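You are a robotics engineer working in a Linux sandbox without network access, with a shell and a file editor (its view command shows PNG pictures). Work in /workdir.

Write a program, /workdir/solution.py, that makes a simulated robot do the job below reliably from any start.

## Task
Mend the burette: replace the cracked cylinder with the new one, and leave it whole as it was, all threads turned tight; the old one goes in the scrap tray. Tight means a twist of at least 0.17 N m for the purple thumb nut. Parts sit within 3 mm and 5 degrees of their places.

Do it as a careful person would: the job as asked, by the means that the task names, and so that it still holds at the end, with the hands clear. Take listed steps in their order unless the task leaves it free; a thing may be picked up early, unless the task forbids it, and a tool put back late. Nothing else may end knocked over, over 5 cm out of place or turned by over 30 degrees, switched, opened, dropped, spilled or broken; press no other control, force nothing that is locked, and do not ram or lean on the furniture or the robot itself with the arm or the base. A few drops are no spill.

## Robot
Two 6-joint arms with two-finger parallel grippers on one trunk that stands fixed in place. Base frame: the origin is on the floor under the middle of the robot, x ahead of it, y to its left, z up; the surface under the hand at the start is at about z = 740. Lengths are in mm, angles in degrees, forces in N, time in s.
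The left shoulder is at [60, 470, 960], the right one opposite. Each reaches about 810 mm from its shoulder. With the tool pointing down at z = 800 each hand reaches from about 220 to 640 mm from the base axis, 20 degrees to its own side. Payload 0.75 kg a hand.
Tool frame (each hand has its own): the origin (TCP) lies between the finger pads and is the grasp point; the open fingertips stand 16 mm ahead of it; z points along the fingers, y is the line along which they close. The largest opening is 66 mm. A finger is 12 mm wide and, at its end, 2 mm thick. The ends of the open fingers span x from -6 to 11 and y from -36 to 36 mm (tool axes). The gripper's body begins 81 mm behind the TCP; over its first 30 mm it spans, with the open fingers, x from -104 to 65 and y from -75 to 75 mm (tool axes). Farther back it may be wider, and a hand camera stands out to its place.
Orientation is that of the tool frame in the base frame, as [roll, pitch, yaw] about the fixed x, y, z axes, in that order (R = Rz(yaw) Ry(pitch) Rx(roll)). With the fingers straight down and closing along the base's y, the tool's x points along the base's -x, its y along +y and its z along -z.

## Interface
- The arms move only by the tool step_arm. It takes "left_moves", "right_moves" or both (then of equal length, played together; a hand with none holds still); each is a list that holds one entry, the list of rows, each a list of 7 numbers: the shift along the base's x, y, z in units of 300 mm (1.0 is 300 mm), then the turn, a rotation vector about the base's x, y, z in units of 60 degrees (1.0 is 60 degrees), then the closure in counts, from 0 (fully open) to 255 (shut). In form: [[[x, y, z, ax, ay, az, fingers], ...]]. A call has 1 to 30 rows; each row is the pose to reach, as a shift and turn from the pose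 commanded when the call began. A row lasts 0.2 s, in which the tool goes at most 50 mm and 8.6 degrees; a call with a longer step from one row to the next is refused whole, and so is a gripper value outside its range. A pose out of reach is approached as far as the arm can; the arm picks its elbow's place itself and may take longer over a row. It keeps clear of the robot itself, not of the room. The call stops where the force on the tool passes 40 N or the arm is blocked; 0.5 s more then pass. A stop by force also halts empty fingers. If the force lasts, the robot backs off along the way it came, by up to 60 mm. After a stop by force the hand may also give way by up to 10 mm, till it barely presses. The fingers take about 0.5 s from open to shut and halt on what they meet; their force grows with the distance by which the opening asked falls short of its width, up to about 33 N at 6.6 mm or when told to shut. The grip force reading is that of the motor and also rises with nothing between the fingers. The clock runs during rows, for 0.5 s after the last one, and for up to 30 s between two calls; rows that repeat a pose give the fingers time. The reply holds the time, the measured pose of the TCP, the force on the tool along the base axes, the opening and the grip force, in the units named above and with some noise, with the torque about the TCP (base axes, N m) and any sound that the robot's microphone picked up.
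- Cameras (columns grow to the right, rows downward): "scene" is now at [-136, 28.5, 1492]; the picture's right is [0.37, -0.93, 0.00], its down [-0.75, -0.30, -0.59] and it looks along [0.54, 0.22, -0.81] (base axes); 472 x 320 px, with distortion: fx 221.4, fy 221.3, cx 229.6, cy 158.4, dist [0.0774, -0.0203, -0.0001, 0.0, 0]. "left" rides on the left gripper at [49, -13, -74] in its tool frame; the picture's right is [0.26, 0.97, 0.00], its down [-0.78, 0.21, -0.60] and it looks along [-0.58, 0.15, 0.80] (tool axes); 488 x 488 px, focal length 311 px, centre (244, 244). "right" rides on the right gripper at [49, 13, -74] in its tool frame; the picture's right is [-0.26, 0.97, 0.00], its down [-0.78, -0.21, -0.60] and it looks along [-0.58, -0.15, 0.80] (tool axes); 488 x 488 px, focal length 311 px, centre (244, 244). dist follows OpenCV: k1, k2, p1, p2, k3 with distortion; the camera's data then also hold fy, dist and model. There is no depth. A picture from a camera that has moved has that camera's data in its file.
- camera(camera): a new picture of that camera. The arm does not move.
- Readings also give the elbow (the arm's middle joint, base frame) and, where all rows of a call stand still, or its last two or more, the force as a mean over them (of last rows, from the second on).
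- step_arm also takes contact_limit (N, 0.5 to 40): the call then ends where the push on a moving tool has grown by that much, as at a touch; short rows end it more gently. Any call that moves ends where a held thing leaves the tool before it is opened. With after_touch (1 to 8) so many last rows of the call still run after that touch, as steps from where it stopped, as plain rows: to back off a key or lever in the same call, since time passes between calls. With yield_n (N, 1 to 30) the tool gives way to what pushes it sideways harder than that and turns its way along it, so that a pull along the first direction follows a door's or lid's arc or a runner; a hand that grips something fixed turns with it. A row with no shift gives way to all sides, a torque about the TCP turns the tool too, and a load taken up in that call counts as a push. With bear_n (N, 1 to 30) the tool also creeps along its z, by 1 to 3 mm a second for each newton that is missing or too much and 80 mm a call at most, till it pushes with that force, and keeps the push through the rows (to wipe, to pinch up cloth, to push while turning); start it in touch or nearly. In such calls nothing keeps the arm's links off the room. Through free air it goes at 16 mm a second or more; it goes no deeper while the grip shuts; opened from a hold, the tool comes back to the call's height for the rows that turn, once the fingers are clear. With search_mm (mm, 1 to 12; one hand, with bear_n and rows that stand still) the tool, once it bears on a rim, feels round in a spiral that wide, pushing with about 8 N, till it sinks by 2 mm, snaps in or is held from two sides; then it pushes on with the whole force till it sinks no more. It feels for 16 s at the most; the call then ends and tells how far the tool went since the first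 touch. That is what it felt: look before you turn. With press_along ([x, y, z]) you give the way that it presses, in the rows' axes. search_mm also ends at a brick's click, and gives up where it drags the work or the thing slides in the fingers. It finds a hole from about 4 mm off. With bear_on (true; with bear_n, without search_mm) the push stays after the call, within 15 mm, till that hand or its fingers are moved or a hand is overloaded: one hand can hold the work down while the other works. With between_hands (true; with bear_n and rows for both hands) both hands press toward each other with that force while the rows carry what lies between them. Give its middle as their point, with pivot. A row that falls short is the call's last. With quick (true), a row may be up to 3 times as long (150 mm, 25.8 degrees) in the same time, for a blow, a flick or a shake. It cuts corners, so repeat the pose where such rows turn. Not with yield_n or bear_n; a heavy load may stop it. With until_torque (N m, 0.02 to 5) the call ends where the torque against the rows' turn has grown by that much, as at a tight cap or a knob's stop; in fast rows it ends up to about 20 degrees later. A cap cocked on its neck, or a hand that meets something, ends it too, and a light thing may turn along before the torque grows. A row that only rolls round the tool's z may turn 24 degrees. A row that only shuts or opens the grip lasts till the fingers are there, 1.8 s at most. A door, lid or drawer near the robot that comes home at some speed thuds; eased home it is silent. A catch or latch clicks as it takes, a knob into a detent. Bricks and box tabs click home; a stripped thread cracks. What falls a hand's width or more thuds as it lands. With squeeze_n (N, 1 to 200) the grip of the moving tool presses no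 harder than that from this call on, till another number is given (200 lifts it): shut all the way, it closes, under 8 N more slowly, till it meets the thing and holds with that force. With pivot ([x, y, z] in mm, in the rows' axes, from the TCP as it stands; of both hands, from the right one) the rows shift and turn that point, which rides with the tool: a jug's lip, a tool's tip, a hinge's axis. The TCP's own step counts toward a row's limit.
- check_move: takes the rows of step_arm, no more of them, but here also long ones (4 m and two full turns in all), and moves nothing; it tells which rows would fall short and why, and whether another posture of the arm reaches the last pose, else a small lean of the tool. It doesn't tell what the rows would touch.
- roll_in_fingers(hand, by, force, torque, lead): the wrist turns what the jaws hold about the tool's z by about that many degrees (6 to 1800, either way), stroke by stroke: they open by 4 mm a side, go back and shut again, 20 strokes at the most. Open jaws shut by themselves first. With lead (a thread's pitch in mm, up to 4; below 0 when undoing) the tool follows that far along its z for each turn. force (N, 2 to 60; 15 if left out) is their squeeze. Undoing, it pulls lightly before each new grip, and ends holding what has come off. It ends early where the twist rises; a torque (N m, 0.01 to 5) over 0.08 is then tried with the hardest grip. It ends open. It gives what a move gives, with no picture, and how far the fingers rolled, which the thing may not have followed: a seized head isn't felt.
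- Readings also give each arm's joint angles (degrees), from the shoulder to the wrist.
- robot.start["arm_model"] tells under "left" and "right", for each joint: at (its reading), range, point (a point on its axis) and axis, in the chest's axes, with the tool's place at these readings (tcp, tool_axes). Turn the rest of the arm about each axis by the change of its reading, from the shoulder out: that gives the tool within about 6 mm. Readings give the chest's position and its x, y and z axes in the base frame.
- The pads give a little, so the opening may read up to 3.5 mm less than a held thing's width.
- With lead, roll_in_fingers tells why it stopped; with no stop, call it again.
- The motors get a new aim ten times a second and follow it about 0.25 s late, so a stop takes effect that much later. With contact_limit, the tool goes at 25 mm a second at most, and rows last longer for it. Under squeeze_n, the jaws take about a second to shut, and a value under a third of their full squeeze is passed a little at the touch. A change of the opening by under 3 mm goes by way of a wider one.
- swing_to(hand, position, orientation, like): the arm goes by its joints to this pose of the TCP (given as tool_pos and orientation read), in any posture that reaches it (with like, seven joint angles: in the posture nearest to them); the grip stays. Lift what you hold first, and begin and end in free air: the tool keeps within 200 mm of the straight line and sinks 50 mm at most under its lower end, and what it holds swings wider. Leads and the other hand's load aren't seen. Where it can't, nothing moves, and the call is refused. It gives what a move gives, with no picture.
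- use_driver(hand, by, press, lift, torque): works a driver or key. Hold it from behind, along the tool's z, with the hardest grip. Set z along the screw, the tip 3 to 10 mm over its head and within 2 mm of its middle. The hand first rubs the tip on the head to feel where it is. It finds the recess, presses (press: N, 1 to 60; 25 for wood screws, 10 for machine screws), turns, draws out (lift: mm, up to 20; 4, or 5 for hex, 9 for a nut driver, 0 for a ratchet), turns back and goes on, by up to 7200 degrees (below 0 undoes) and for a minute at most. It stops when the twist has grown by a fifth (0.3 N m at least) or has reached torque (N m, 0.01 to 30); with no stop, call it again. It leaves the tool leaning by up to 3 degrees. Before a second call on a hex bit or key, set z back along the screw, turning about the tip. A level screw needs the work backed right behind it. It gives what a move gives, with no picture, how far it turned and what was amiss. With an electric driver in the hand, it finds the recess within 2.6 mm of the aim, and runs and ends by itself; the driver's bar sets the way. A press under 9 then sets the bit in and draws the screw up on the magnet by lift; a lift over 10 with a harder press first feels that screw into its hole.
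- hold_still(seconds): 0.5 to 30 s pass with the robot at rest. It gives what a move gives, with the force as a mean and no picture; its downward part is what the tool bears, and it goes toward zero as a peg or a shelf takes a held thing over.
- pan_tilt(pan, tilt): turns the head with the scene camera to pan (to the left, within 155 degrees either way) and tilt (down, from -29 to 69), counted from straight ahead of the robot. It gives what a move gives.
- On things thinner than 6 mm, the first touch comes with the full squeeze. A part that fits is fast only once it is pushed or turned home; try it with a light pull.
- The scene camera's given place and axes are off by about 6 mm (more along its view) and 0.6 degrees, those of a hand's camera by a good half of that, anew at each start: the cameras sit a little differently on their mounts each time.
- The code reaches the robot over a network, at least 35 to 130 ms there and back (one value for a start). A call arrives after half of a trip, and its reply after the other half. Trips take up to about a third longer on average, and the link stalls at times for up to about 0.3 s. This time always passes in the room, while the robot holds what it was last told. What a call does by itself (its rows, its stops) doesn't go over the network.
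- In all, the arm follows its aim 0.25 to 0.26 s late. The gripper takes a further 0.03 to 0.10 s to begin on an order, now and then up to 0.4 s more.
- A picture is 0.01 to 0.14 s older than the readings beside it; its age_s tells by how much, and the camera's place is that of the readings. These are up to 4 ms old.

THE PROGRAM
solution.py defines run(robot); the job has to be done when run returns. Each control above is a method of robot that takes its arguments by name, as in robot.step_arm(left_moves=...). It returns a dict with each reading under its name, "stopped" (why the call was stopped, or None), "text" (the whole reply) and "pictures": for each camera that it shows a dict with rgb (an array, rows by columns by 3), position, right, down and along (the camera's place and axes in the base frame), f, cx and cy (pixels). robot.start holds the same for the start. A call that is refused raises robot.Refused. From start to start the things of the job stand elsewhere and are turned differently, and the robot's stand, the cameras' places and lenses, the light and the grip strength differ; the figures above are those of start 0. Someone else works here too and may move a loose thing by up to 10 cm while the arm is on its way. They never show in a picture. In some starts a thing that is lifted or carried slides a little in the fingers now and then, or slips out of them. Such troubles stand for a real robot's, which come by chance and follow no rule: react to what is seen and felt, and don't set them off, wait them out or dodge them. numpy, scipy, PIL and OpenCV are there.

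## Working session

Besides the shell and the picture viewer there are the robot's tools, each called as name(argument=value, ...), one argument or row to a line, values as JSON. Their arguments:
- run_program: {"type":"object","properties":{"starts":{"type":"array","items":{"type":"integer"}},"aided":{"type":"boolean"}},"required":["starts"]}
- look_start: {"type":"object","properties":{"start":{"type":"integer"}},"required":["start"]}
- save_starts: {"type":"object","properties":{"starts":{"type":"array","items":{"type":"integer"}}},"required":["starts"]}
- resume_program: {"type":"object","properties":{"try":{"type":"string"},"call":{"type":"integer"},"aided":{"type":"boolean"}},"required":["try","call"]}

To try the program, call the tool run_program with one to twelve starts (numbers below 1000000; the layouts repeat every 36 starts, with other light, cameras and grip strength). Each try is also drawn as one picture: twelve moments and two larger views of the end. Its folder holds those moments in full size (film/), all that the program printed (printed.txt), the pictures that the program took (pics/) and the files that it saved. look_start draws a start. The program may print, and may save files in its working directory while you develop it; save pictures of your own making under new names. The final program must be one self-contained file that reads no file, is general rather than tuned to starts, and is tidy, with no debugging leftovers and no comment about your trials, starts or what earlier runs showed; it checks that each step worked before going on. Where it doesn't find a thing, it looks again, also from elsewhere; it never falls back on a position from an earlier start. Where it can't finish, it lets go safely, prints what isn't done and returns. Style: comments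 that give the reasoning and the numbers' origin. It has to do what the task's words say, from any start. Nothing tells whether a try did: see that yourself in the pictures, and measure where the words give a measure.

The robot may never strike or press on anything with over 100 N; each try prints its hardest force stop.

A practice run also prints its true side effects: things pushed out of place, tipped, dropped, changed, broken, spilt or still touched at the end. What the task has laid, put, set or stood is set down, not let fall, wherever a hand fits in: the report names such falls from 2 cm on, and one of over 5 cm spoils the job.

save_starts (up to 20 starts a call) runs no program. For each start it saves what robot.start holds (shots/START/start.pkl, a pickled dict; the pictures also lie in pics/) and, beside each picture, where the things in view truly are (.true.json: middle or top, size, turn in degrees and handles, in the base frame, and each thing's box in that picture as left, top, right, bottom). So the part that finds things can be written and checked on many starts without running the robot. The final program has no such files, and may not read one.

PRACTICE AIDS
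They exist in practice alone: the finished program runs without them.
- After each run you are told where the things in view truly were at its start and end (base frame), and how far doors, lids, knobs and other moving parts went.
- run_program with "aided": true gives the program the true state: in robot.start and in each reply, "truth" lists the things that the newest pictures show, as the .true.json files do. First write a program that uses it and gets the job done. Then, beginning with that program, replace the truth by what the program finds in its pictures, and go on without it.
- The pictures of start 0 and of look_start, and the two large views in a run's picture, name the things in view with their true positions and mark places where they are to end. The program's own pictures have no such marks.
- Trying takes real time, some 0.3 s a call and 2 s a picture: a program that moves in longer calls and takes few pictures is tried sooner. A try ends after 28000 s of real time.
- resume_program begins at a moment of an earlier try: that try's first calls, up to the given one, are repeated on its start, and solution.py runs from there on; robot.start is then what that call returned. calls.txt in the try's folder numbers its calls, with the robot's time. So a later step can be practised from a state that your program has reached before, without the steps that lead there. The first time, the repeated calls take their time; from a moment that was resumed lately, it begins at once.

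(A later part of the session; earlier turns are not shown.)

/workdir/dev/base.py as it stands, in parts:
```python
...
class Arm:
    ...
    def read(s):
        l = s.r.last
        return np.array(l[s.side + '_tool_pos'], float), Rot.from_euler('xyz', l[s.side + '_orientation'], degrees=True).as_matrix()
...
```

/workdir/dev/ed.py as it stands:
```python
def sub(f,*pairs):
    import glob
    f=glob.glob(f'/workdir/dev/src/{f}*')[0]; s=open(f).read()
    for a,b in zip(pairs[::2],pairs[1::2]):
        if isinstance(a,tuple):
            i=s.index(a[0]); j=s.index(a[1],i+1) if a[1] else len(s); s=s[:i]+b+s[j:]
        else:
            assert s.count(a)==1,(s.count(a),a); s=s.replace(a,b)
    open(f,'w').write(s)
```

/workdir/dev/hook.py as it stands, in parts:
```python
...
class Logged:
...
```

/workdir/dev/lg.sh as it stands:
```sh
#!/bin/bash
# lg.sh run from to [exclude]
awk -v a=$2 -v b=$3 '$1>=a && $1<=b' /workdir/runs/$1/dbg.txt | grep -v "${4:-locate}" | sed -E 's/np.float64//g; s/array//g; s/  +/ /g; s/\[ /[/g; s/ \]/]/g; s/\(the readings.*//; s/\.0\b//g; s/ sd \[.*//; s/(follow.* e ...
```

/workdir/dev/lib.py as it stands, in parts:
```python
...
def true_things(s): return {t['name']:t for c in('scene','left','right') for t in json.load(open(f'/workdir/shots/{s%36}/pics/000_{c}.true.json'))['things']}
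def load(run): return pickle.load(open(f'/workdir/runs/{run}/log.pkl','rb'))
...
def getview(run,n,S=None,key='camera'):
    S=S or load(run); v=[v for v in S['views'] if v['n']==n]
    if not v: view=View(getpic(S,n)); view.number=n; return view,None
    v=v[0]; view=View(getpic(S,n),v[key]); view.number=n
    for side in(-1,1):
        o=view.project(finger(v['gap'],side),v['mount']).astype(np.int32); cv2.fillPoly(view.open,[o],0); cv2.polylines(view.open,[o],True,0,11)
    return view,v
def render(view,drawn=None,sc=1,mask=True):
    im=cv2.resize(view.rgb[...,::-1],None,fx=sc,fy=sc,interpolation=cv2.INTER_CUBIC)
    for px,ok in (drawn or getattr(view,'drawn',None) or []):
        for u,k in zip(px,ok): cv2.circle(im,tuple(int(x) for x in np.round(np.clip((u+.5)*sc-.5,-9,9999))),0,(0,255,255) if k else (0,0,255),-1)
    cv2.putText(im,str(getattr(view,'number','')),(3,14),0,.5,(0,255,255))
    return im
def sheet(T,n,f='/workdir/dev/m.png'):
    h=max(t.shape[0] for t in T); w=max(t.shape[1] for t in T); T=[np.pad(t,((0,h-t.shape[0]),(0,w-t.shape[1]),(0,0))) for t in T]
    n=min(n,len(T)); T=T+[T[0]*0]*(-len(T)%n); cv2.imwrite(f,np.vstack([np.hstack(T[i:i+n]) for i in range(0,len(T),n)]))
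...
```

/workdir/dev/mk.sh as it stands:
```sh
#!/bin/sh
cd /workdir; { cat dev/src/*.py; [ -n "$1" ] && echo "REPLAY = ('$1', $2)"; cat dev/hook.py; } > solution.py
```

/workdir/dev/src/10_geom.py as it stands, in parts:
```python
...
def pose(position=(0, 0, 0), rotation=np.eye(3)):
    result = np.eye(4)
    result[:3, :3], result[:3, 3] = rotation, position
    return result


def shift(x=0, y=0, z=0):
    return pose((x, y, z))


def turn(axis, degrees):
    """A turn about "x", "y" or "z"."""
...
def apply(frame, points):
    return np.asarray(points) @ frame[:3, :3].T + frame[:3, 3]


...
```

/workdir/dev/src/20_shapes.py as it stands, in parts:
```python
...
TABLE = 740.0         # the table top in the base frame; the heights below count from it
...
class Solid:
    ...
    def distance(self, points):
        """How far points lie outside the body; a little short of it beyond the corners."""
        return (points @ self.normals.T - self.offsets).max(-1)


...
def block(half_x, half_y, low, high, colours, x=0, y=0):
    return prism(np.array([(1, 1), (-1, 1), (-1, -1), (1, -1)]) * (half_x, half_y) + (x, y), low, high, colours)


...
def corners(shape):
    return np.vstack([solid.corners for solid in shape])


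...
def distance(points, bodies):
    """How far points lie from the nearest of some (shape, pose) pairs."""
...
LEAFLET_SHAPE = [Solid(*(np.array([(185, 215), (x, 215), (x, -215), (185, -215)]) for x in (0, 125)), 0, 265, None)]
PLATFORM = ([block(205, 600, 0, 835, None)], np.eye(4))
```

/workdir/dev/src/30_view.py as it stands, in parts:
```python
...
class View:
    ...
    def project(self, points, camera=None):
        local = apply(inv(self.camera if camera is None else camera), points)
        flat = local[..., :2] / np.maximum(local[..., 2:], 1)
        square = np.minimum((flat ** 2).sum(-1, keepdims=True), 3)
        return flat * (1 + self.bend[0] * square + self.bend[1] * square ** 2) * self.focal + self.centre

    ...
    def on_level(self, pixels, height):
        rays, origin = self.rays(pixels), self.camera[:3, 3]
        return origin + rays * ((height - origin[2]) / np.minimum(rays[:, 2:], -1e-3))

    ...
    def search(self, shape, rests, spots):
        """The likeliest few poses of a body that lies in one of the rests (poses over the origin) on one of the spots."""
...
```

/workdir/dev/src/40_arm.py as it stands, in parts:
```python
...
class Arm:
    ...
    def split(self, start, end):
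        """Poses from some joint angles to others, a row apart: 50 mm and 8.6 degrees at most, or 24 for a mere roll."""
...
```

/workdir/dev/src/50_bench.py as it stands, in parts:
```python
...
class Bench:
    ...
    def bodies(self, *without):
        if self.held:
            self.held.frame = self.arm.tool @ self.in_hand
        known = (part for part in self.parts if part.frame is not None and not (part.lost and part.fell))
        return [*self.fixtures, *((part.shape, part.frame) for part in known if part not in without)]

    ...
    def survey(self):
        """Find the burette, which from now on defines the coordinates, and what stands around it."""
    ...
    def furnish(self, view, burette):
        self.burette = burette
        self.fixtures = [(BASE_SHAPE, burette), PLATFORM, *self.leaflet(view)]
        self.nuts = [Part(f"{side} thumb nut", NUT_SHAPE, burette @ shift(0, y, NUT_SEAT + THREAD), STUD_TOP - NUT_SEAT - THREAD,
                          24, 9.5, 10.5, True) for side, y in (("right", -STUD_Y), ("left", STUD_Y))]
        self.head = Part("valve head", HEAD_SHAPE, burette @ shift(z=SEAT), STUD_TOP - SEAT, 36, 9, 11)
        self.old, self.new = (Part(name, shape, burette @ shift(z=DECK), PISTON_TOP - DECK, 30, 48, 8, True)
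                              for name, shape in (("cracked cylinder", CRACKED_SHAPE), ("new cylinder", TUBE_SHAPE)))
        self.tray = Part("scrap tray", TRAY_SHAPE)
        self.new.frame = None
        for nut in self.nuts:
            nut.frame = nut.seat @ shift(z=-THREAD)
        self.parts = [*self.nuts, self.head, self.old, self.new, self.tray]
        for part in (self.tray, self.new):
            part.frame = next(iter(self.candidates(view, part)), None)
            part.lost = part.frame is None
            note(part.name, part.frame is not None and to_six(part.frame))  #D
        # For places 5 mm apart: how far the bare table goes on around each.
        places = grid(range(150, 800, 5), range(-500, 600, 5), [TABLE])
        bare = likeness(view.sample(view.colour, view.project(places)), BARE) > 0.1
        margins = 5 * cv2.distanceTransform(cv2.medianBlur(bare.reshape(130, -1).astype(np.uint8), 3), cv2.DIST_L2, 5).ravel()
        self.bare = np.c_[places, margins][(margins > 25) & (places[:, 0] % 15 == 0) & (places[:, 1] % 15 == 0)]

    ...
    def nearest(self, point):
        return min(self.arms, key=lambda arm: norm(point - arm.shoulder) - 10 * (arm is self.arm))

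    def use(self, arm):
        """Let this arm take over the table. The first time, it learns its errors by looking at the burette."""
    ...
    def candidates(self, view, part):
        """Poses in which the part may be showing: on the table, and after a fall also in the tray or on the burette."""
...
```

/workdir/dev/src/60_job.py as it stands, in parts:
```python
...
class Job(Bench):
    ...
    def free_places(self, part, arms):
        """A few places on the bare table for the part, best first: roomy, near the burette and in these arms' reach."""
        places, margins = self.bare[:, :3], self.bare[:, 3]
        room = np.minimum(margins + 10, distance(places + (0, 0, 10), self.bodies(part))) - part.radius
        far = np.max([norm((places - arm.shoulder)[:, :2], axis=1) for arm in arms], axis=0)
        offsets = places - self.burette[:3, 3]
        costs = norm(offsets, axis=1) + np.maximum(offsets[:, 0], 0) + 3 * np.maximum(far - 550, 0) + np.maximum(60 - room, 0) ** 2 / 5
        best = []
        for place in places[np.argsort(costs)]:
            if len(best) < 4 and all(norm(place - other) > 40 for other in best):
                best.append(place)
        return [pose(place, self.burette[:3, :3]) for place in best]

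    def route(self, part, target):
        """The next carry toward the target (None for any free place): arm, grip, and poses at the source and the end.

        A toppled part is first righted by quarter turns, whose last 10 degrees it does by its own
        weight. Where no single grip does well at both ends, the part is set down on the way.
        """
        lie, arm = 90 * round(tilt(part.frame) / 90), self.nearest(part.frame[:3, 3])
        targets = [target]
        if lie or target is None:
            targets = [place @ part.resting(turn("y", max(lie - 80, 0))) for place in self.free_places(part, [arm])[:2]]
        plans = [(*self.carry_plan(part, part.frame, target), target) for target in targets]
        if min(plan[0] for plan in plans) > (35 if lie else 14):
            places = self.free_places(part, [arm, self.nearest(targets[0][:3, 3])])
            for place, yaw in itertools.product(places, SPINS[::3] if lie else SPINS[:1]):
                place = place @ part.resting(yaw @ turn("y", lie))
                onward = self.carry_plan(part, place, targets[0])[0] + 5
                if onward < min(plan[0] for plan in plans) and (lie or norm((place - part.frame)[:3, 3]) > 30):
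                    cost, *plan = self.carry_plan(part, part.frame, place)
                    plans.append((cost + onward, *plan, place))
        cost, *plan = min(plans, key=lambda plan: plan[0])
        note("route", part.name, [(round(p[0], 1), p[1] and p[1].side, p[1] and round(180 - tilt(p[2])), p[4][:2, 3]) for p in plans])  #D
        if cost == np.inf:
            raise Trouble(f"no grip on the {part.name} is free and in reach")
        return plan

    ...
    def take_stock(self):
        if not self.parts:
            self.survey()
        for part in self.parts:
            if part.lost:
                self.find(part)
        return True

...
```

View /workdir/runs/029_start4010/film.png

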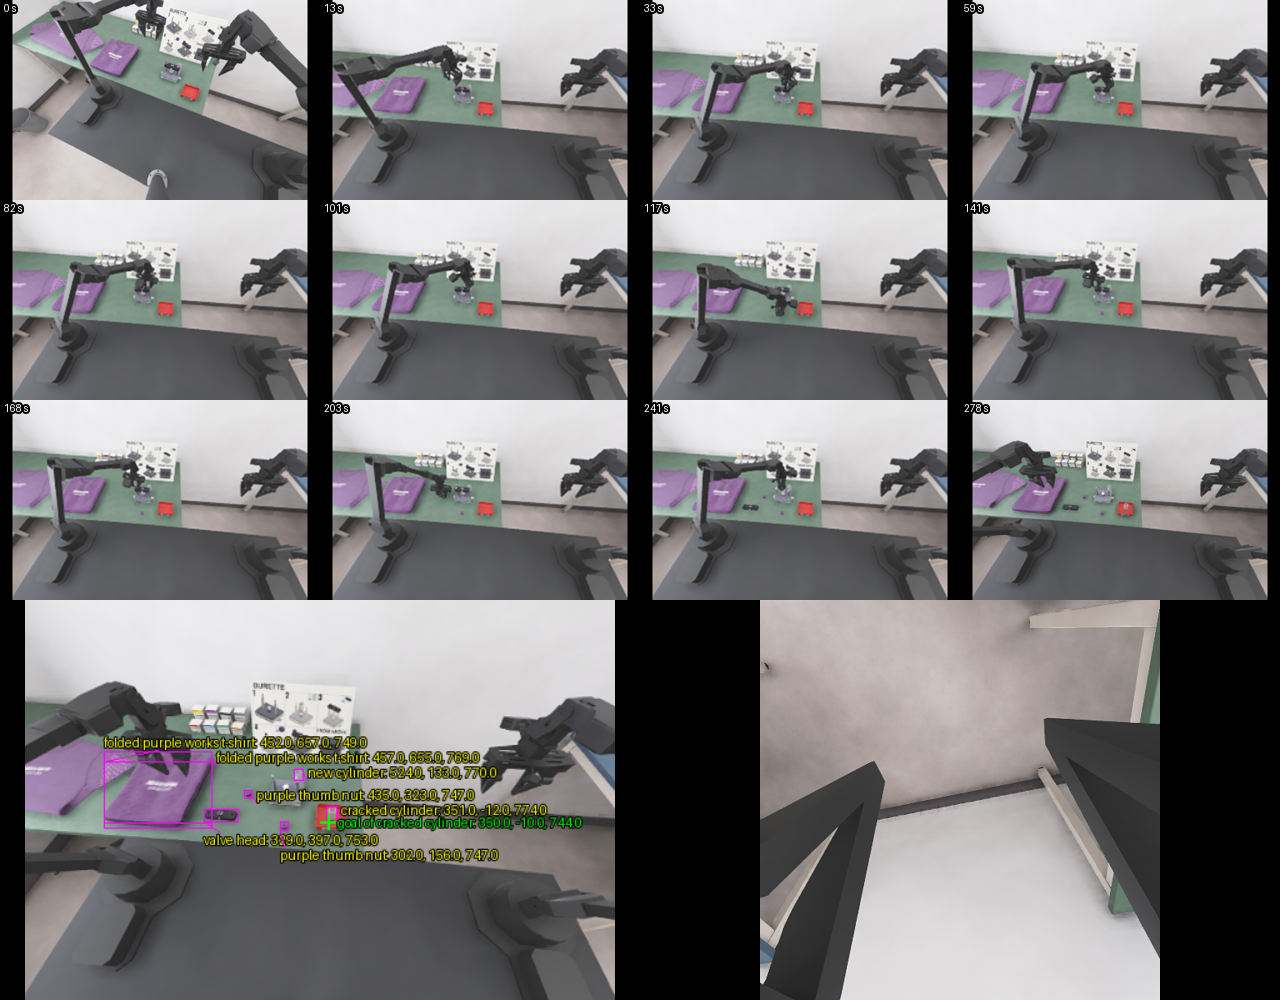

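```bash
cd /workdir && cat > dev/an33.py <<'E'
import sys; exec(open('/workdir/dev/lib.py').read())
rows=[]
for f in sorted(glob.glob('/workdir/runs/02[2-9]*/dbg.txt')+glob.glob('/workdir/runs/03*/dbg.txt')):
    t=open(f).read(); s=int(f.split('start')[1].split('/')[0]); T=true_things(s)
    L=[l for l in t.splitlines() if ' search 1 ' in l]
    if len(L)<3: continue
    b=np.array(re.search(r'burette \[(.*?)\]',t)[1].split(),float)[:2]
    c=re.findall(r'\((-?[\d.]+), array\(\[(.*?)\]',L[2])
    if 'new cylinder' not in T: print(s%36,'no truth',c[:1]); continue
    key='centre' if 'centre' in T['new cylinder'] else 'middle'
    tr=np.array(T['new cylinder'][key][:2])-T['valve head'][key][:2]+b
    rows.append((float(c[0][0]),s%36,int(norm(np.array(c[0][1].split(','),float)[:2]-tr)),[float(a) for a,p in c if norm(np.array(p.split(','),float)[:2]-tr)>25][:1]))
print(sorted(rows)[:14]); print(len(rows), sorted(r[3] for r in rows)[-8:]); print([r for r in rows if r[2]>10])
E
python3 dev/an33.py
```

```text
[(0.27, 14, 290, [0.27]), (0.33, 9, 1, [0.14]), (0.33, 30, 1, [0.17]), (0.33, 30, 1, [0.17]), (0.37, 11, 2, [0.2]), (0.4, 9, 3, [0.1]), (0.41, 3, 2, [0.12]), (0.45, 3, 3, [0.18]), (0.45, 7, 3, [0.26]), (0.45, 7, 3, [0.27]), (0.46, 19, 4, [0.22]), (0.5, 3, 3, [0.21]), (0.52, 9, 1, [0.12]), (0.53, 11, 2, [0.16])]
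80 [[0.29], [0.29], [0.3], [0.3], [0.3], [0.3], [0.32], [0.48]]
[(0.72, 28, 11, [0.2]), (0.27, 14, 290, [0.27])]
```

```bash
cd /workdir && cat > dev/an34.py <<'E'
import sys; exec(open('/workdir/dev/lib.py').read()); note=lambda *a:None
tr_,fa=[],[]
for f in sorted(glob.glob('/workdir/runs/02[5-9]*/dbg.txt')):
    run=f.split('/')[-2]; s=int(run.split('start')[1]); T=true_things(s)
    S=load(run); job=Job(Logged(None,(run,0))); ov=getview('',1,S)[0]; job.overview=lambda pan:ov
    for a in job.arms: a.move=lambda *a,**k:None
    job.survey(); key='centre' if 'centre' in T['new cylinder'] else 'middle'
    tr=np.array(T['new cylinder'][key][:2])-T['valve head'][key][:2]+job.burette[:2,3]
    job.new.frame=None
    for c in job.candidates(ov,job.new):
        d=int(norm(job.bare[:,:3]-c[:3,3],axis=1).min()); e=norm(c[:2,3]-tr)
        if e<8: tr_.append(d)
        if e>40: fa.append((d,int(c[0,3]),int(c[1,3]-job.burette[1,3])))
print(sorted(tr_)); print(sorted(fa)[:25],len(fa))
E
python3 dev/an34.py
```

```text
[18, 26, 26, 29, 29, 31, 31, 31, 32, 32, 33, 33, 33, 33, 33, 34, 34, 34, 34, 35, 36, 36, 36, 36, 36, 37, 37, 37, 37, 38, 38, 38, 38, 38, 38, 38, 38, 38, 39, 39, 39, 40, 40, 40, 41, 41, 41, 41, 42, 42, 43, 45, 49, 49, 51, 52, 52, 54, 54, 56, 65, 74, 75]
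[(28, 748, 363), (29, 500, -298), (32, 460, -302), (32, 460, -298), (32, 508, -297), (32, 588, -298), (32, 592, -296), (32, 608, -304), (32, 628, -297), (33, 460, -296), (33, 472, -300), (33, 572, -299), (33, 628, -309), (33, 676, -214), (33, 692, -302), (33, 720, -301), (34, 472, -301), (35, 516, -294), (35, 648, -297), (35, 652, -296), (36, 440, -298), (36, 440, -298), (36, 460, -300), (36, 472, -299), (36, 496, -70)] 123
```

```bash
cd /workdir && python3 - <<'E'
exec(open('/workdir/dev/ed.py').read())
sub('50', '''            part.lost = part.frame is None
''', '''            part.lost = part.frame is None or part is self.new  # from so far, glass is only a guess
''')
sub('60', '''        if cost == np.inf:
            raise''', '''        if cost == np.inf:
            part.lost = True
            raise''', '''            self.survey()
''', '''            self.survey()
        self.use(self.nearest(self.nuts[0].seat[:3, 3]))
''')
E
dev/mk.sh
```

```text
(no output)
```

run_program(
  starts=[4010,4021,4022,4023,4024,4025,4026,4027,4028,4029,4030,4046],
)

```text
start 4010: the program ran to its end; ended at 382 s after 217 calls; force stops 0; side effects: none; picture: runs/030_start4010/film.png
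truly, at the start (base frame, mm): new cylinder middle [524.0, 133.0, 770.0], turned 24.0 degrees; valve head middle [450.0, 170.0, 841.0], turned -90.0 degrees; purple thumb nut middle [450.0, 214.0, 850.0], turned -90.0 degrees; purple thumb nut middle [450.0, 126.0, 850.0], turned -90.0 degrees; cracked cylinder middle [450.0, 170.0, 798.0], turned -90.0 degrees; scrap top [350.0, -10.0, 744.0], turned -90.0 degrees; scrap tray middle [350.0, -10.0, 754.0], turned -90.0 degrees; burette leaflet middle [747.0, 143.0, 873.0], turned -91.0 degrees; folded purple works t-shirt middle [457.0, 655.0, 769.0], turned -89.0 degrees
truly, at the end (base frame, mm): new cylinder middle [450.0, 169.0, 798.0], turned -90.0 degrees; valve head middle [255.0, 340.0, 753.0], turned -86.0 degrees; purple thumb nut middle [435.0, 324.0, 747.0], turned -140.0 degrees; purple thumb nut middle [304.0, 186.0, 747.0], turned 135.0 degrees; cracked cylinder middle [350.0, -11.0, 774.0], turned -75.0 degrees; scrap top [350.0, -10.0, 744.0], turned -90.0 degrees; folded purple works t-shirt middle [457.0, 655.0, 769.0], turned -89.0 degrees; folded purple works t-shirt middle [452.0, 657.0, 749.0], turned -91.0 degrees
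Trying again: the valve head is not where it was.
Trying again: no grip on the valve head is free and in reach.
Trying again: no grip on the valve head is free and in reach.
Trying again: no grip on the valve head is free and in reach.
Giving up: no grip on the valve head is free and in reach. Not done: put the valve head back; put the left thumb nut back and tighten it; put the right thumb nut back and tighten it.

start 4021: the program ran to its end; ended at 799 s after 488 calls; force stops 0; side effects: none; picture: runs/030_start4021/film.png
truly, at the start (base frame, mm): new cylinder middle [559.0, -136.0, 770.0], turned 12.0 degrees; valve head middle [450.0, 20.0, 841.0], turned -90.0 degrees; purple thumb nut middle [450.0, 64.0, 850.0], turned -90.0 degrees; purple thumb nut middle [450.0, -24.0, 850.0], turned -90.0 degrees; cracked cylinder middle [450.0, 20.0, 798.0], turned -90.0 degrees; scrap top [350.0, -160.0, 744.0], turned -90.0 degrees; scrap tray middle [350.0, -160.0, 754.0], turned -90.0 degrees
truly, at the end (base frame, mm): valve head middle [450.0, 19.0, 841.0], turned -91.0 degrees; purple thumb nut middle [450.0, 64.0, 850.0], turned 95.0 degrees; purple thumb nut middle [450.0, -24.0, 850.0], turned -157.0 degrees; cracked cylinder middle [352.0, -159.0, 774.0], turned -120.0 degrees; scrap top [350.0, -160.0, 744.0], turned -90.0 degrees; folded purple works t-shirt middle [457.0, 505.0, 769.0], turned -89.0 degrees; folded purple works t-shirt middle [452.0, 507.0, 749.0], turned -91.0 degrees; scrap tray middle [350.0, -160.0, 754.0], turned -90.0 degrees
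Trying again: the valve head is not between the fingers.
The burette is mended.

start 4022: the program ran to its end; ended at 720 s after 427 calls; force stops 0; side effects: none; picture: runs/030_start4022/film.png
truly, at the start (base frame, mm): new cylinder middle [400.0, 142.0, 770.0], turned 99.0 degrees; valve head middle [450.0, 20.0, 841.0], turned -90.0 degrees; purple thumb nut middle [450.0, 64.0, 850.0], turned -90.0 degrees; purple thumb nut middle [450.0, -24.0, 850.0], turned -90.0 degrees; cracked cylinder middle [450.0, 20.0, 798.0], turned -90.0 degrees; scrap top [392.0, -113.0, 744.0], turned 160.0 degrees; scrap tray middle [392.0, -113.0, 754.0], turned 160.0 degrees
truly, at the end (base frame, mm): new cylinder middle [450.0, 20.0, 798.0], turned -87.0 degrees; valve head middle [450.0, 20.0, 841.0], turned -91.0 degrees; purple thumb nut middle [450.0, 64.0, 850.0], turned 68.0 degrees; purple thumb nut middle [450.0, -24.0, 850.0], turned -147.0 degrees; cracked cylinder middle [394.0, -110.0, 774.0], turned -125.0 degrees; scrap top [392.0, -113.0, 744.0], turned 160.0 degrees; folded purple works t-shirt middle [457.0, 505.0, 769.0], turned -89.0 degrees; folded purple works t-shirt middle [452.0, 507.0, 749.0], turned -91.0 degrees; scrap tray middle [392.0, -113.0, 754.0], turned 160.0 degrees
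The burette is mended.

start 4023: the program ran to its end; ended at 775 s after 466 calls; force stops 0; side effects: none; picture: runs/030_start4023/film.png
truly, at the start (base frame, mm): new cylinder middle [446.0, 13.0, 770.0], turned 139.0 degrees; valve head middle [500.0, 170.0, 841.0], turned -90.0 degrees; purple thumb nut middle [500.0, 214.0, 850.0], turned -90.0 degrees; purple thumb nut middle [500.0, 126.0, 850.0], turned -90.0 degrees; cracked cylinder middle [500.0, 170.0, 798.0], turned -90.0 degrees; scrap top [581.0, -65.0, 744.0], turned 176.0 degrees; scrap tray middle [581.0, -65.0, 754.0], turned 176.0 degrees
truly, at the end (base frame, mm): new cylinder middle [500.0, 170.0, 798.0], turned -92.0 degrees; valve head middle [500.0, 170.0, 841.0], turned -91.0 degrees; purple thumb nut middle [500.0, 214.0, 850.0], turned 101.0 degrees; purple thumb nut middle [500.0, 126.0, 850.0], turned 107.0 degrees; cracked cylinder middle [579.0, -66.0, 774.0], turned -104.0 degrees; scrap top [581.0, -65.0, 744.0], turned 176.0 degrees; folded purple works t-shirt middle [507.0, 655.0, 769.0], turned -89.0 degrees; folded purple works t-shirt middle [502.0, 657.0, 749.0], turned -91.0 degrees
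The burette is mended.

start 4024: the program ran to its end; ended at 713 s after 446 calls; force stops 0; side effects: none; picture: runs/030_start4024/film.png
truly, at the start (base frame, mm): new cylinder middle [538.0, -3.0, 770.0], turned 117.0 degrees; valve head middle [450.0, 170.0, 841.0], turned -90.0 degrees; purple thumb nut middle [450.0, 214.0, 850.0], turned -90.0 degrees; purple thumb nut middle [450.0, 126.0, 850.0], turned -90.0 degrees; cracked cylinder middle [450.0, 170.0, 798.0], turned -90.0 degrees; scrap top [390.0, 11.0, 744.0], turned 90.0 degrees; scrap tray middle [390.0, 11.0, 754.0], turned 90.0 degrees; folded purple works t-shirt middle [457.0, 655.0, 769.0], turned -89.0 degrees; folded purple works t-shirt middle [452.0, 657.0, 749.0], turned -91.0 degrees
truly, at the end (base frame, mm): new cylinder middle [450.0, 170.0, 798.0], turned -89.0 degrees; valve head middle [450.0, 170.0, 841.0], turned -90.0 degrees; purple thumb nut middle [450.0, 214.0, 850.0], turned 79.0 degrees; purple thumb nut middle [450.0, 126.0, 850.0], turned 75.0 degrees; cracked cylinder middle [390.0, 8.0, 774.0], turned -60.0 degrees; scrap top [390.0, 11.0, 744.0], turned 90.0 degrees; folded purple works t-shirt middle [457.0, 655.0, 769.0], turned -89.0 degrees; folded purple works t-shirt middle [452.0, 657.0, 749.0], turned -91.0 degrees
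Trying again: the left arm was stopped: stopped in row 9 (left hand): the held thing left the tool; the commanded pose is now the measured one.
Trying again: the valve head is not where it was.
The burette is mended.

start 4025: the program ran to its end; ended at 589 s after 351 calls; force stops 0; side effects: none; picture: runs/030_start4025/film.png
truly, at the start (base frame, mm): new cylinder middle [515.0, 98.0, 770.0], turned -30.0 degrees; valve head middle [450.0, 220.0, 841.0], turned -90.0 degrees; purple thumb nut middle [450.0, 264.0, 850.0], turned -90.0 degrees; purple thumb nut middle [450.0, 176.0, 850.0], turned -90.0 degrees; cracked cylinder middle [450.0, 220.0, 798.0], turned -90.0 degrees; scrap top [417.0, 34.0, 744.0], turned -2.0 degrees; scrap tray middle [417.0, 34.0, 754.0], turned -2.0 degrees
truly, at the end (base frame, mm): valve head middle [450.0, 220.0, 841.0], turned -90.0 degrees; purple thumb nut middle [450.0, 264.0, 850.0], turned 94.0 degrees; purple thumb nut middle [450.0, 176.0, 850.0], turned 88.0 degrees; cracked cylinder middle [417.0, 33.0, 774.0], turned -62.0 degrees; scrap top [417.0, 34.0, 744.0], turned -2.0 degrees; folded purple works t-shirt middle [457.0, 705.0, 769.0], turned -89.0 degrees; folded purple works t-shirt middle [452.0, 707.0, 749.0], turned -91.0 degrees
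The burette is mended.

start 4026: the program ran to its end; ended at 624 s after 394 calls; force stops 0; side effects: none; picture: runs/030_start4026/film.png
truly, at the start (base frame, mm): new cylinder middle [354.0, 121.0, 770.0], turned -40.0 degrees; valve head middle [450.0, 170.0, 841.0], turned -90.0 degrees; purple thumb nut middle [450.0, 214.0, 850.0], turned -90.0 degrees; purple thumb nut middle [450.0, 126.0, 850.0], turned -90.0 degrees; cracked cylinder middle [450.0, 170.0, 798.0], turned -90.0 degrees; scrap top [350.0, -10.0, 744.0], turned -90.0 degrees; scrap tray middle [350.0, -10.0, 754.0], turned -90.0 degrees
truly, at the end (base frame, mm): new cylinder middle [449.0, 170.0, 798.0], turned -91.0 degrees; valve head middle [450.0, 170.0, 841.0], turned -91.0 degrees; purple thumb nut middle [450.0, 214.0, 850.0], turned 94.0 degrees; purple thumb nut middle [450.0, 126.0, 850.0], turned 91.0 degrees; cracked cylinder middle [351.0, -11.0, 774.0], turned -59.0 degrees; scrap top [352.0, -13.0, 744.0], turned -90.0 degrees; folded purple works t-shirt middle [457.0, 655.0, 769.0], turned -89.0 degrees; folded purple works t-shirt middle [452.0, 657.0, 749.0], turned -91.0 degrees
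The burette is mended.

start 4027: the program ran to its end; ended at 744 s after 448 calls; force stops 0; side effects: none; picture: runs/030_start4027/film.png
truly, at the start (base frame, mm): new cylinder middle [489.0, -134.0, 770.0], turned 93.0 degrees; valve head middle [450.0, 120.0, 841.0], turned -90.0 degrees; purple thumb nut middle [450.0, 164.0, 850.0], turned -90.0 degrees; purple thumb nut middle [450.0, 76.0, 850.0], turned -90.0 degrees; cracked cylinder middle [450.0, 120.0, 798.0], turned -90.0 degrees; scrap top [415.0, -34.0, 744.0], turned 94.0 degrees; scrap tray middle [415.0, -34.0, 754.0], turned 94.0 degrees
truly, at the end (base frame, mm): new cylinder middle [450.0, 120.0, 798.0], turned -89.0 degrees; valve head middle [450.0, 120.0, 841.0], turned -90.0 degrees; purple thumb nut middle [450.0, 164.0, 850.0], turned 42.0 degrees; purple thumb nut middle [450.0, 76.0, 850.0], turned 69.0 degrees; cracked cylinder middle [416.0, -35.0, 774.0], turned -46.0 degrees; scrap top [415.0, -34.0, 744.0], turned 94.0 degrees; folded purple works t-shirt middle [457.0, 605.0, 769.0], turned -89.0 degrees; folded purple works t-shirt middle [452.0, 607.0, 749.0], turned -91.0 degrees
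The burette is mended.

start 4028: the program ran to its end; ended at 755 s after 444 calls; force stops 0; side effects: none; picture: runs/030_start4028/film.png
truly, at the start (base frame, mm): new cylinder middle [558.0, 235.0, 770.0], turned 141.0 degrees; valve head middle [500.0, 120.0, 841.0], turned -90.0 degrees; purple thumb nut middle [500.0, 164.0, 850.0], turned -90.0 degrees; purple thumb nut middle [500.0, 76.0, 850.0], turned -90.0 degrees; cracked cylinder middle [500.0, 120.0, 798.0], turned -90.0 degrees; scrap top [400.0, -60.0, 744.0], turned -90.0 degrees; scrap tray middle [400.0, -60.0, 754.0], turned -90.0 degrees
truly, at the end (base frame, mm): new cylinder middle [500.0, 120.0, 798.0], turned -92.0 degrees; valve head middle [500.0, 120.0, 841.0], turned -91.0 degrees; purple thumb nut middle [500.0, 164.0, 850.0], turned 93.0 degrees; purple thumb nut middle [500.0, 76.0, 850.0], turned 150.0 degrees; cracked cylinder middle [400.0, -62.0, 774.0], turned -60.0 degrees; scrap top [400.0, -60.0, 744.0], turned -90.0 degrees; folded purple works t-shirt middle [507.0, 605.0, 769.0], turned -89.0 degrees; folded purple works t-shirt middle [502.0, 607.0, 749.0], turned -91.0 degrees
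The burette is mended.

start 4029: the program ran to its end; ended at 743 s after 440 calls; force stops 0; side effects: none; picture: runs/030_start4029/film.png
truly, at the start (base frame, mm): new cylinder middle [501.0, -184.0, 770.0], turned 85.0 degrees; valve head middle [450.0, 20.0, 841.0], turned -90.0 degrees; purple thumb nut middle [450.0, 64.0, 850.0], turned -90.0 degrees; purple thumb nut middle [450.0, -24.0, 850.0], turned -90.0 degrees; cracked cylinder middle [450.0, 20.0, 798.0], turned -90.0 degrees; scrap top [383.0, -129.0, 744.0], turned 76.0 degrees; scrap tray middle [383.0, -129.0, 754.0], turned 76.0 degrees
truly, at the end (base frame, mm): new cylinder middle [450.0, 20.0, 798.0], turned -89.0 degrees; valve head middle [450.0, 19.0, 841.0], turned -91.0 degrees; purple thumb nut middle [450.0, 64.0, 850.0], turned 93.0 degrees; purple thumb nut middle [450.0, -24.0, 850.0], turned -162.0 degrees; cracked cylinder middle [385.0, -128.0, 774.0], turned -120.0 degrees; scrap top [383.0, -129.0, 744.0], turned 77.0 degrees; folded purple works t-shirt middle [457.0, 505.0, 769.0], turned -89.0 degrees; folded purple works t-shirt middle [452.0, 507.0, 749.0], turned -91.0 degrees; scrap tray middle [383.0, -129.0, 754.0], turned 77.0 degrees
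The burette is mended.

start 4030: the program ran to its end; ended at 837 s after 498 calls; force stops 0; side effects: none; picture: runs/030_start4030/film.png
truly, at the start (base frame, mm): new cylinder middle [521.0, -101.0, 770.0], turned -19.0 degrees; valve head middle [450.0, 120.0, 841.0], turned -90.0 degrees; purple thumb nut middle [450.0, 164.0, 850.0], turned -90.0 degrees; purple thumb nut middle [450.0, 76.0, 850.0], turned -90.0 degrees; cracked cylinder middle [450.0, 120.0, 798.0], turned -90.0 degrees; scrap top [404.0, -43.0, 744.0], turned 32.0 degrees; scrap tray middle [404.0, -43.0, 754.0], turned 32.0 degrees
truly, at the end (base frame, mm): new cylinder middle [450.0, 119.0, 798.0], turned -90.0 degrees; valve head middle [450.0, 119.0, 841.0], turned -90.0 degrees; purple thumb nut middle [450.0, 164.0, 850.0], turned 94.0 degrees; purple thumb nut middle [450.0, 76.0, 850.0], turned 88.0 degrees; cracked cylinder middle [404.0, -44.0, 774.0], turned -50.0 degrees; scrap top [404.0, -43.0, 744.0], turned 32.0 degrees; folded purple works t-shirt middle [457.0, 605.0, 769.0], turned -89.0 degrees; folded purple works t-shirt middle [452.0, 607.0, 749.0], turned -91.0 degrees
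Trying again: the valve head is not where it was.
Trying again: the left arm was stopped: stopped in row 9 (left hand): the held thing left the tool; the commanded pose is now the measured one.
The burette is mended.

start 4046: the program ran to its end; ended at 680 s after 410 calls; force stops 0; side effects: none; picture: runs/030_start4046/film.png
truly, at the start (base frame, mm): new cylinder middle [524.0, 133.0, 770.0], turned 24.0 degrees; valve head middle [450.0, 170.0, 841.0], turned -90.0 degrees; purple thumb nut middle [450.0, 214.0, 850.0], turned -90.0 degrees; purple thumb nut middle [450.0, 126.0, 850.0], turned -90.0 degrees; cracked cylinder middle [450.0, 170.0, 798.0], turned -90.0 degrees; scrap top [350.0, -10.0, 744.0], turned -90.0 degrees; scrap tray middle [350.0, -10.0, 754.0], turned -90.0 degrees; folded purple works t-shirt middle [457.0, 655.0, 769.0], turned -89.0 degrees; folded purple works t-shirt middle [452.0, 657.0, 749.0], turned -91.0 degrees
truly, at the end (base frame, mm): new cylinder middle [450.0, 170.0, 798.0], turned -90.0 degrees; valve head middle [450.0, 169.0, 841.0], turned -90.0 degrees; purple thumb nut middle [450.0, 214.0, 850.0], turned 99.0 degrees; purple thumb nut middle [450.0, 126.0, 850.0], turned 74.0 degrees; cracked cylinder middle [350.0, -12.0, 774.0], turned -75.0 degrees; scrap top [350.0, -10.0, 744.0], turned -90.0 degrees; folded purple works t-shirt middle [457.0, 655.0, 769.0], turned -89.0 degrees; folded purple works t-shirt middle [452.0, 657.0, 749.0], turned -91.0 degrees
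The burette is mended.
```

```bash
cd /workdir && for r in 029_start4014 030_start4021 030_start4024 030_start4030; do n=$(grep -m1 -E "TROUBLE.*(between|left the tool)" runs/$r/dbg.txt | cut -d' ' -f1); echo == $r; dev/lg.sh $r $((n-3)) $((n+3)) "locate\|search\|REPLY" 170 | uniq -w 28; done
```

```text
== 029_start4014
109 222s follow left [518.8 170.4 847.8] err [0.5 -0.4 -0.1] F [5, -4.1, 0.3] gap 52.7 
112 227s follow left [519.5 170.4 880.7] err [0.4 0.1 -2.4] F [-6.7, 4.3, -2.3] gap 31.3 stopped in row 11 (left hand): the held thing left the tool; the commanded pose i
112 227s TROUBLE the valve head is not between the fingers
113 228s follow left [518.5 170.9 884.0] err [-0.9 0.5 -4.7] F [-2.4, 0.9, -1.9] gap 31.3 
114 231s follow left [436.4 209.6 930.8] err [-0.1 -1.2 -8.1] F [10, -8, 0] gap 31.3 
115 231s measure valve head pic 40 [0.1 -0.4 -0.2 -1.2 1.2 -1.0] share 0.9 88 [0.0 -0.6 87.7 -1.2 1.2 -1.0] []
115 231s route valve head [((2.3), 'left', 0, ([390., 375.])), ((2.3), 'left', 0, ([420., 420.]))]
== 030_start4021
130 255s follow left [441.5 25.6 848.0] err [0.3 0.0 0.2] F [10.8, -11.6, 0.8] gap 52.4 
133 260s follow left [440.8 26.4 878.0] err [-0.5 0.3 -5.4] F [5.2, -4.3, 1.7] gap 31.1 stopped in row 11 (left hand): the held thing left the tool; the commanded pose is
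133 260s TROUBLE the valve head is not between the fingers
134 262s follow left [440.2 27.4 884.4] err [-0.6 1.0 -5.5] F [13.3, -12.5, 1.6] gap 31.1 
135 264s follow left [369.9 81.4 931.6] err [-0.8 -0.7 -11.2] F [10.1, -11.2, 0.2] gap 31.1 
136 264s measure valve head pic 46 [0.4 -1.0 -0.1 0.0 0.4 -0.0] share 0.9 101 [0.3 -1.0 87.8 0.0 0.4 -0.0] []
136 264s route valve head [((3.5), 'left', 12, ([375., 225.])), ((3.5), 'left', 12, ([435., 240.]))]
== 030_start4024
227 389s follow left [437.1 389.2 761.5] err [-0.0 -0.2 0.4] F [-0.3, -0.2, -0.5] gap 51.8 
228 389s measure valve head pic 72 [-0.0 -0.1 0.0 0. -0. 0.0] share 0.8 318 [-4.9 213.3 1.2 0. -0. 0.0] []
229 391s put valve head 1.4 [442.5 176.0 828.]
230 393s follow left [448.8 362.8 885.7] err [6.2 186.6 -5.3] F [13.5, -2.7, -1.6] gap 30.7 stopped in row 9 (left hand): the held thing left the tool; the commanded pose
230 393s TROUBLE the left arm was stopped: stopped in row 9 (left hand): the held thing left the tool; the commanded pose is now the measured one
231 395s follow left [448.2 364.2 886.0] err [-0.6 1.4 0.3] F [12.8, -3.9, -1] gap 30.7 
232 398s follow left [356.4 382.0 943.8] err [1.3 2.1 4.5] F [7.5, -2.3, 2.3] gap 30.7 
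233 398s measure valve head pic 73 [-1.0 1.6 0.6 0.1 -0.2 -4.7] share 0.9 110 [4.9 215.6 0.6 0.1 -0.2 -4.8] []
233 398s route valve head [((2.3), 'left', 0, ([442.58, 176.0]))]
== 030_start4030
298 527s follow left [374.9 355.9 760.3] err [0.0 -0.5 -0.1] F [5.6, -3.4, -3.6] gap 52.5 
299 527s measure valve head pic 89 [0.1 0.3 0.4 0. -0. -0.0] share 0.8 338 [-86.8 244.7 0.9 0. -0. 4.7] []
300 529s put valve head 1.5 [456.4 110.1 828.]
301 531s follow left [403.4 324. 883.0] err [-53.0 214.5 -7.2] F [10.4, -4.7, -1.8] gap 31.4 stopped in row 9 (left hand): the held thing left the tool; the commanded pos
301 531s TROUBLE the left arm was stopped: stopped in row 9 (left hand): the held thing left the tool; the commanded pose is now the measured one
302 533s follow left [401.3 326.0 882.5] err [-2.0 2.0 -0.5] F [11.6, -5.8, -1.2] gap 31.4 
303 536s follow left [309.9 354.7 947.] err [-0.2 2.1 2.6] F [6.8, -2.3, -0.2] gap 31.4 
304 536s measure valve head pic 90 [-1.0 0.1 0.0 -0.2 1.1 4.9] share 0.9 135 [-63.0 246.6 0.0 -0.2 1.1 6.2] []
304 536s route valve head [((2.1), 'left', 0, ([456.45, 110.1]))]
```

```bash
cd /workdir && cat > dev/an35.py <<'E'
import sys; exec(open('/workdir/dev/lib.py').read()); note=lambda *a:None
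S=load('030_start4010'); T=[]
ns=[v['n'] for v in S['views']]
for n in (1,ns[-4],ns[-2]):
    view,v=getview('',n,S); im=render(view,drawn=[])
    for x,z,c in((205,835,(0,255,255)),(205,740,(0,0,255))):
        for u in view.project(np.c_[np.full(120,x),np.linspace(-600,600,120),np.full(120,z)]): cv2.circle(im,tuple(int(a) for a in np.clip(u,-9,9999)),1,c,-1)
    T.append(im)
sheet(T,3)
E
python3 dev/an35.py; dev/lg.sh 030_start4010 205 220 "locate\|search\|REPLY" 170 | uniq -w 28 | head -8; grep burette runs/030_start4010/dbg.txt
```

```text
205 365s follow left [255. 403.3 939.5] err [1.8 -0.7 1.3] F [7.9, -1.6, -1] gap 52.8 
206 365s measure valve head pic 74 [0. 0. 0. 0. 0. 0.] share 0.0 0 [-119.8 228.6 0.4 0. -0. 0.1] []
206 365s route valve head [(inf, None, None, ([462.71, 160.2])), ((inf), None, None, ([330., 345.])), ((inf), None, None, ([345., 390.])), ((inf), None, None, ([315., 285
206 365s TROUBLE no grip on the valve head is free and in reach
207 368s follow left [254.6 403.5 939.4] err [-0.4 0.1 -0.1] F [1.6, 0.8, -3.1] gap 52.8 
208 370s follow left [187.2 372.4 939.6] err [1.7 -2.1 1.4] F [5.8, -2.2, 2.4] gap 52.8 
209 370s measure valve head pic 75 [-0.1 -1.0 -0.6 0. 0. -0.1] share 0.9 140 [-195.1 169.7 -0.8 0. 0. 4.] []
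209 370s route valve head [(inf, None, None, ([462.71, 160.2])), ((inf), None, None, ([330., 345.])), ((inf), None, None, ([345., 390.])), ((inf), None, None, ([315., 285
4 6s burette [462.71 160.21 740.    -0.    -0.    -0.79] 0.91 48
```

View /workdir/dev/m.png

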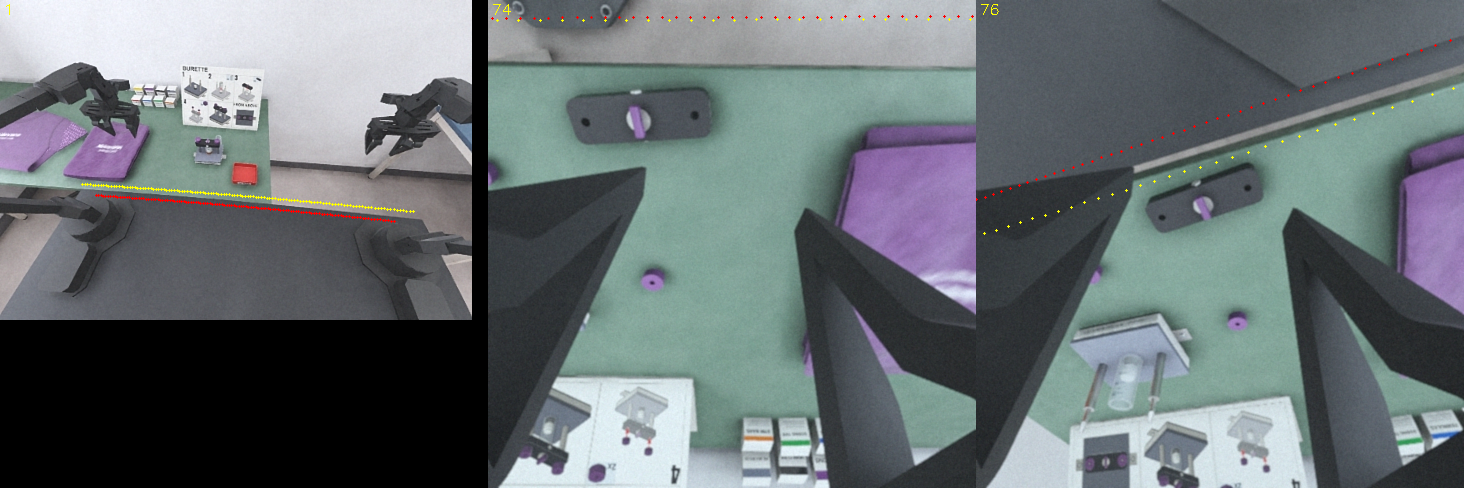

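```bash
cd /workdir && cat > dev/an35.py <<'E'
import sys; exec(open('/workdir/dev/lib.py').read()); note=lambda *a:None
S=load('030_start4010'); T=[]
v1,_=getview('',1,S); v2,_=getview('',76,S); v3,_=getview('',74,S)
print(v1.camera[:3,3],v2.camera[:3,3],v3.camera[:3,3])
for z in (800,820,833,850): print(z, v1.on_level([(140,195),(380,214)],z)[:,:2].ravel(), v2.on_level([(1160-976,159),(1450-976,65)],z)[:,:2].ravel(), v3.on_level([(520-488,30),(610-488,27)],z)[:,:2].ravel())
print('table edge',v3.on_level([(100,66),(400,70)],740), v2.on_level([(1300-976,132)],740))
for r in ('030_start4021','030_start4025','028_start4005','028_start4008'):
    S=load(r); view,_=getview('',1,S); im=render(view,drawn=[])
    for x,z,c in((170,833,(0,255,255)),):
        for u in view.project(np.c_[np.full(30,x),np.linspace(-600,600,30),np.full(30,z)]): cv2.circle(im,tuple(int(a) for a in np.clip(u,-9,9999)),0,c,-1)
    T.append(cv2.resize(im[130:290],None,fx=1.6,fy=1.6))
sheet(T,2)
E
python3 dev/an35.py
```

```text
[-128.7    7.  1494.7] [ 137.08  392.52 1014.64] [ 202.12  405.99 1014.41]
800 [ 193.44  388.68  201.14 -513.47] [203.7  325.86 203.65 516.37] [209.82 287.23 208.57 338.48]
820 [ 184.17  377.69  191.65 -498.48] [197.49 332.07 197.45 504.83] [209.1  298.3  207.97 344.78]
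833 [ 178.14  370.55  185.48 -488.74] [193.45 336.11 193.42 497.33] [208.63 305.51 207.58 348.87]
850 [ 170.25  361.21  177.4  -476.01] [188.18 341.39 188.14 487.52] [208.02 314.92 207.07 354.22]
table edge [[234.97 296.89 740.  ]
 [238.5  529.21 740.  ]] [[237.43 432.95 740.  ]]
```

View /workdir/dev/m.png

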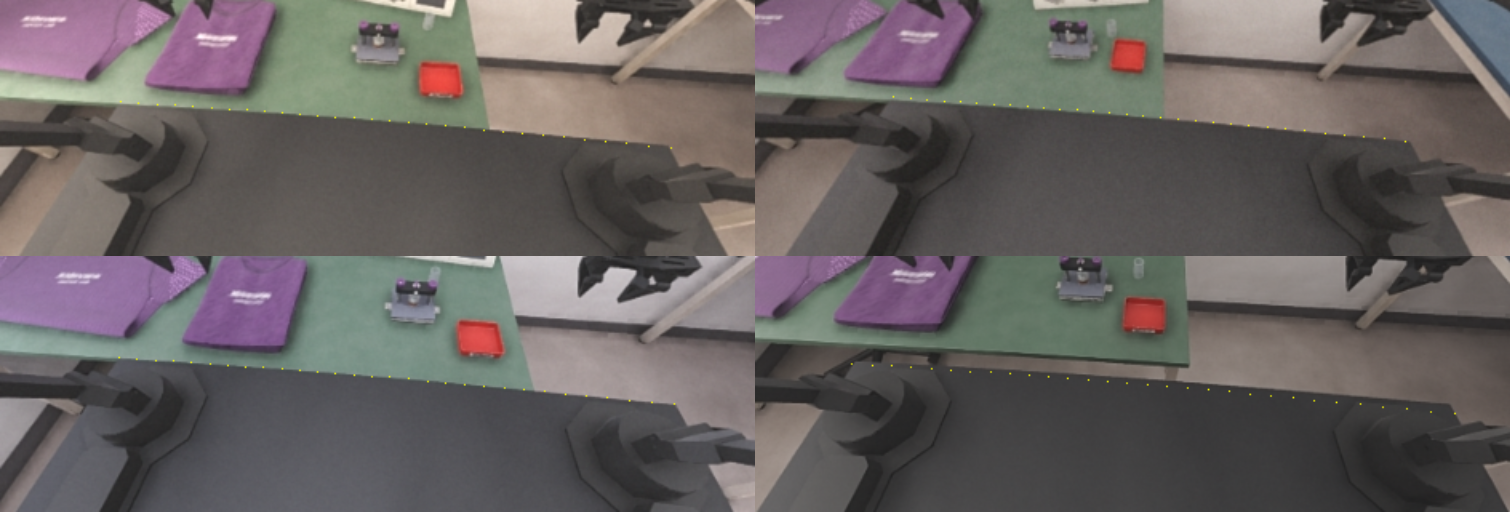

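```bash
cd /workdir && nproc && python3 - <<'E'
exec(open('/workdir/dev/ed.py').read())
sub('20','block(205, 600, 0, 835, None)','block(192, 600, 0, 832, None)')
E
cat > dev/an36.py <<'E'
import sys; exec(open('/workdir/dev/lib.py').read()); note=lambda *a:None
from multiprocessing import Pool
runs={int(r.split('start')[1])%36:r[5:] for r in sorted(glob.glob('runs/02[5-9]*')+glob.glob('runs/030*'))}
def one(lay):
    run=runs[lay]; rng=np.random.default_rng(lay)
    S=load(run); job=Job(Logged(None,(run,0))); ov=getview('',1,S)[0]; job.overview=lambda pan:ov
    for a in job.arms: a.move=lambda *a,**k:None
    job.survey(); T=true_things(lay); key='centre' if 'centre' in T['valve head'] else 'middle'
    if 'new cylinder' in T: job.new.frame=pose(np.r_[np.array(T['new cylinder'][key][:2])-T['valve head'][key][:2]+job.burette[:2,3],TABLE])
    out=[]; n=0; spots=[]
    for part,where in [(p,None) for p in (*job.nuts,job.head)]+[(job.old,job.tray.frame@shift(z=4))]+[(p,p.seat) for p in (job.new,job.head,*job.nuts[::-1])]:
        if where is part.seat:
            keep=part.frame; arm=job.arm
            for a in range(0,360,45):
                f=pose(90*np.array([np.cos(np.radians(a)),np.sin(np.radians(a)),0]))@keep@turn('z',rng.uniform(-10,10))
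                pts=apply(f,corners(part.shape))
                if distance(pts,job.bodies(part)).min()<8 or norm(job.bare[:,:3]-f[:3,3],axis=1).min()>25: continue
                part.frame=f; n+=1
                try:
                    for k in range(4):
                        job.arm,grip,_,part.frame=job.route(part,where)
                        if part.frame is where: break
                    else: raise Trouble
                except Trouble: out.append((part.name[:5],*f[:2,3].astype(int).tolist()))
                job.arm=arm
            part.frame=keep
        for k in range(3):
            job.arm,grip,f,part.frame=job.route(part,where)
            if where is None or part.frame is where: break
        if where is None: spots.append(part.frame[:2,3].astype(int).tolist())
    return lay,n,out,job.burette[:2,3].astype(int).tolist(),spots
with Pool(4) as p:
    R=p.map(one,sorted(runs),1)
for r in R:
    if r[2] or len(sys.argv)>1: print(*r)
print(len(R),sum(r[1] for r in R),sum(len(r[2]) for r in R))
E
time OMP_NUM_THREADS=1 python3 dev/an36.py
```

```text
2
7 25 [('valve', 251, 408), ('valve', 225, 345), ('valve', 251, 281)] [431, 112] [[300, 179], [420, 269], [315, 345]]
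12 21 [('new c', 649, 15)] [501, 172] [[360, 119], [360, 224], [495, 390]]
13 21 [('valve', 240, 360)] [447, 157] [[314, 225], [299, 135], [330, 360]]
17 22 [('right', 363, 101)] [441, 124] [[300, 164], [360, 254], [450, 345]]
28 24 [('valve', 240, 405)] [442, 176] [[300, 209], [435, 329], [330, 405]]
29 22 [('valve', 240, 450), ('valve', 393, 386)] [437, 220] [[300, 165], [435, 375], [330, 450]]
31 21 [('valve', 251, 363), ('valve', 225, 300), ('valve', 251, 236)] [443, 128] [[300, 164], [435, 284], [315, 300]]
36 758 12
real	4m21.893s
user	8m32.733s
sys	0m4.553s
```

```bash
cd /workdir && python3 - <<'E'
exec(open('/workdir/dev/ed.py').read())
sub('60','''        best = []
''','''        if not part.is_round:  # it is gripped across, which takes room on the platform's side too
            costs += 3 * np.maximum(190 - distance(places, [PLATFORM]), 0)
        best = []
''')
E
time OMP_NUM_THREADS=1 python3 dev/an36.py
```

```text
12 21 [('new c', 649, 15)] [501, 172] [[360, 119], [360, 224], [495, 390]]
17 22 [('right', 363, 101)] [441, 124] [[300, 164], [360, 254], [450, 345]]
29 20 [('valve', 255, 465)] [437, 220] [[300, 165], [435, 375], [345, 465]]
36 754 3
real	4m9.644s
user	8m10.509s
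sys	0m4.097s
```

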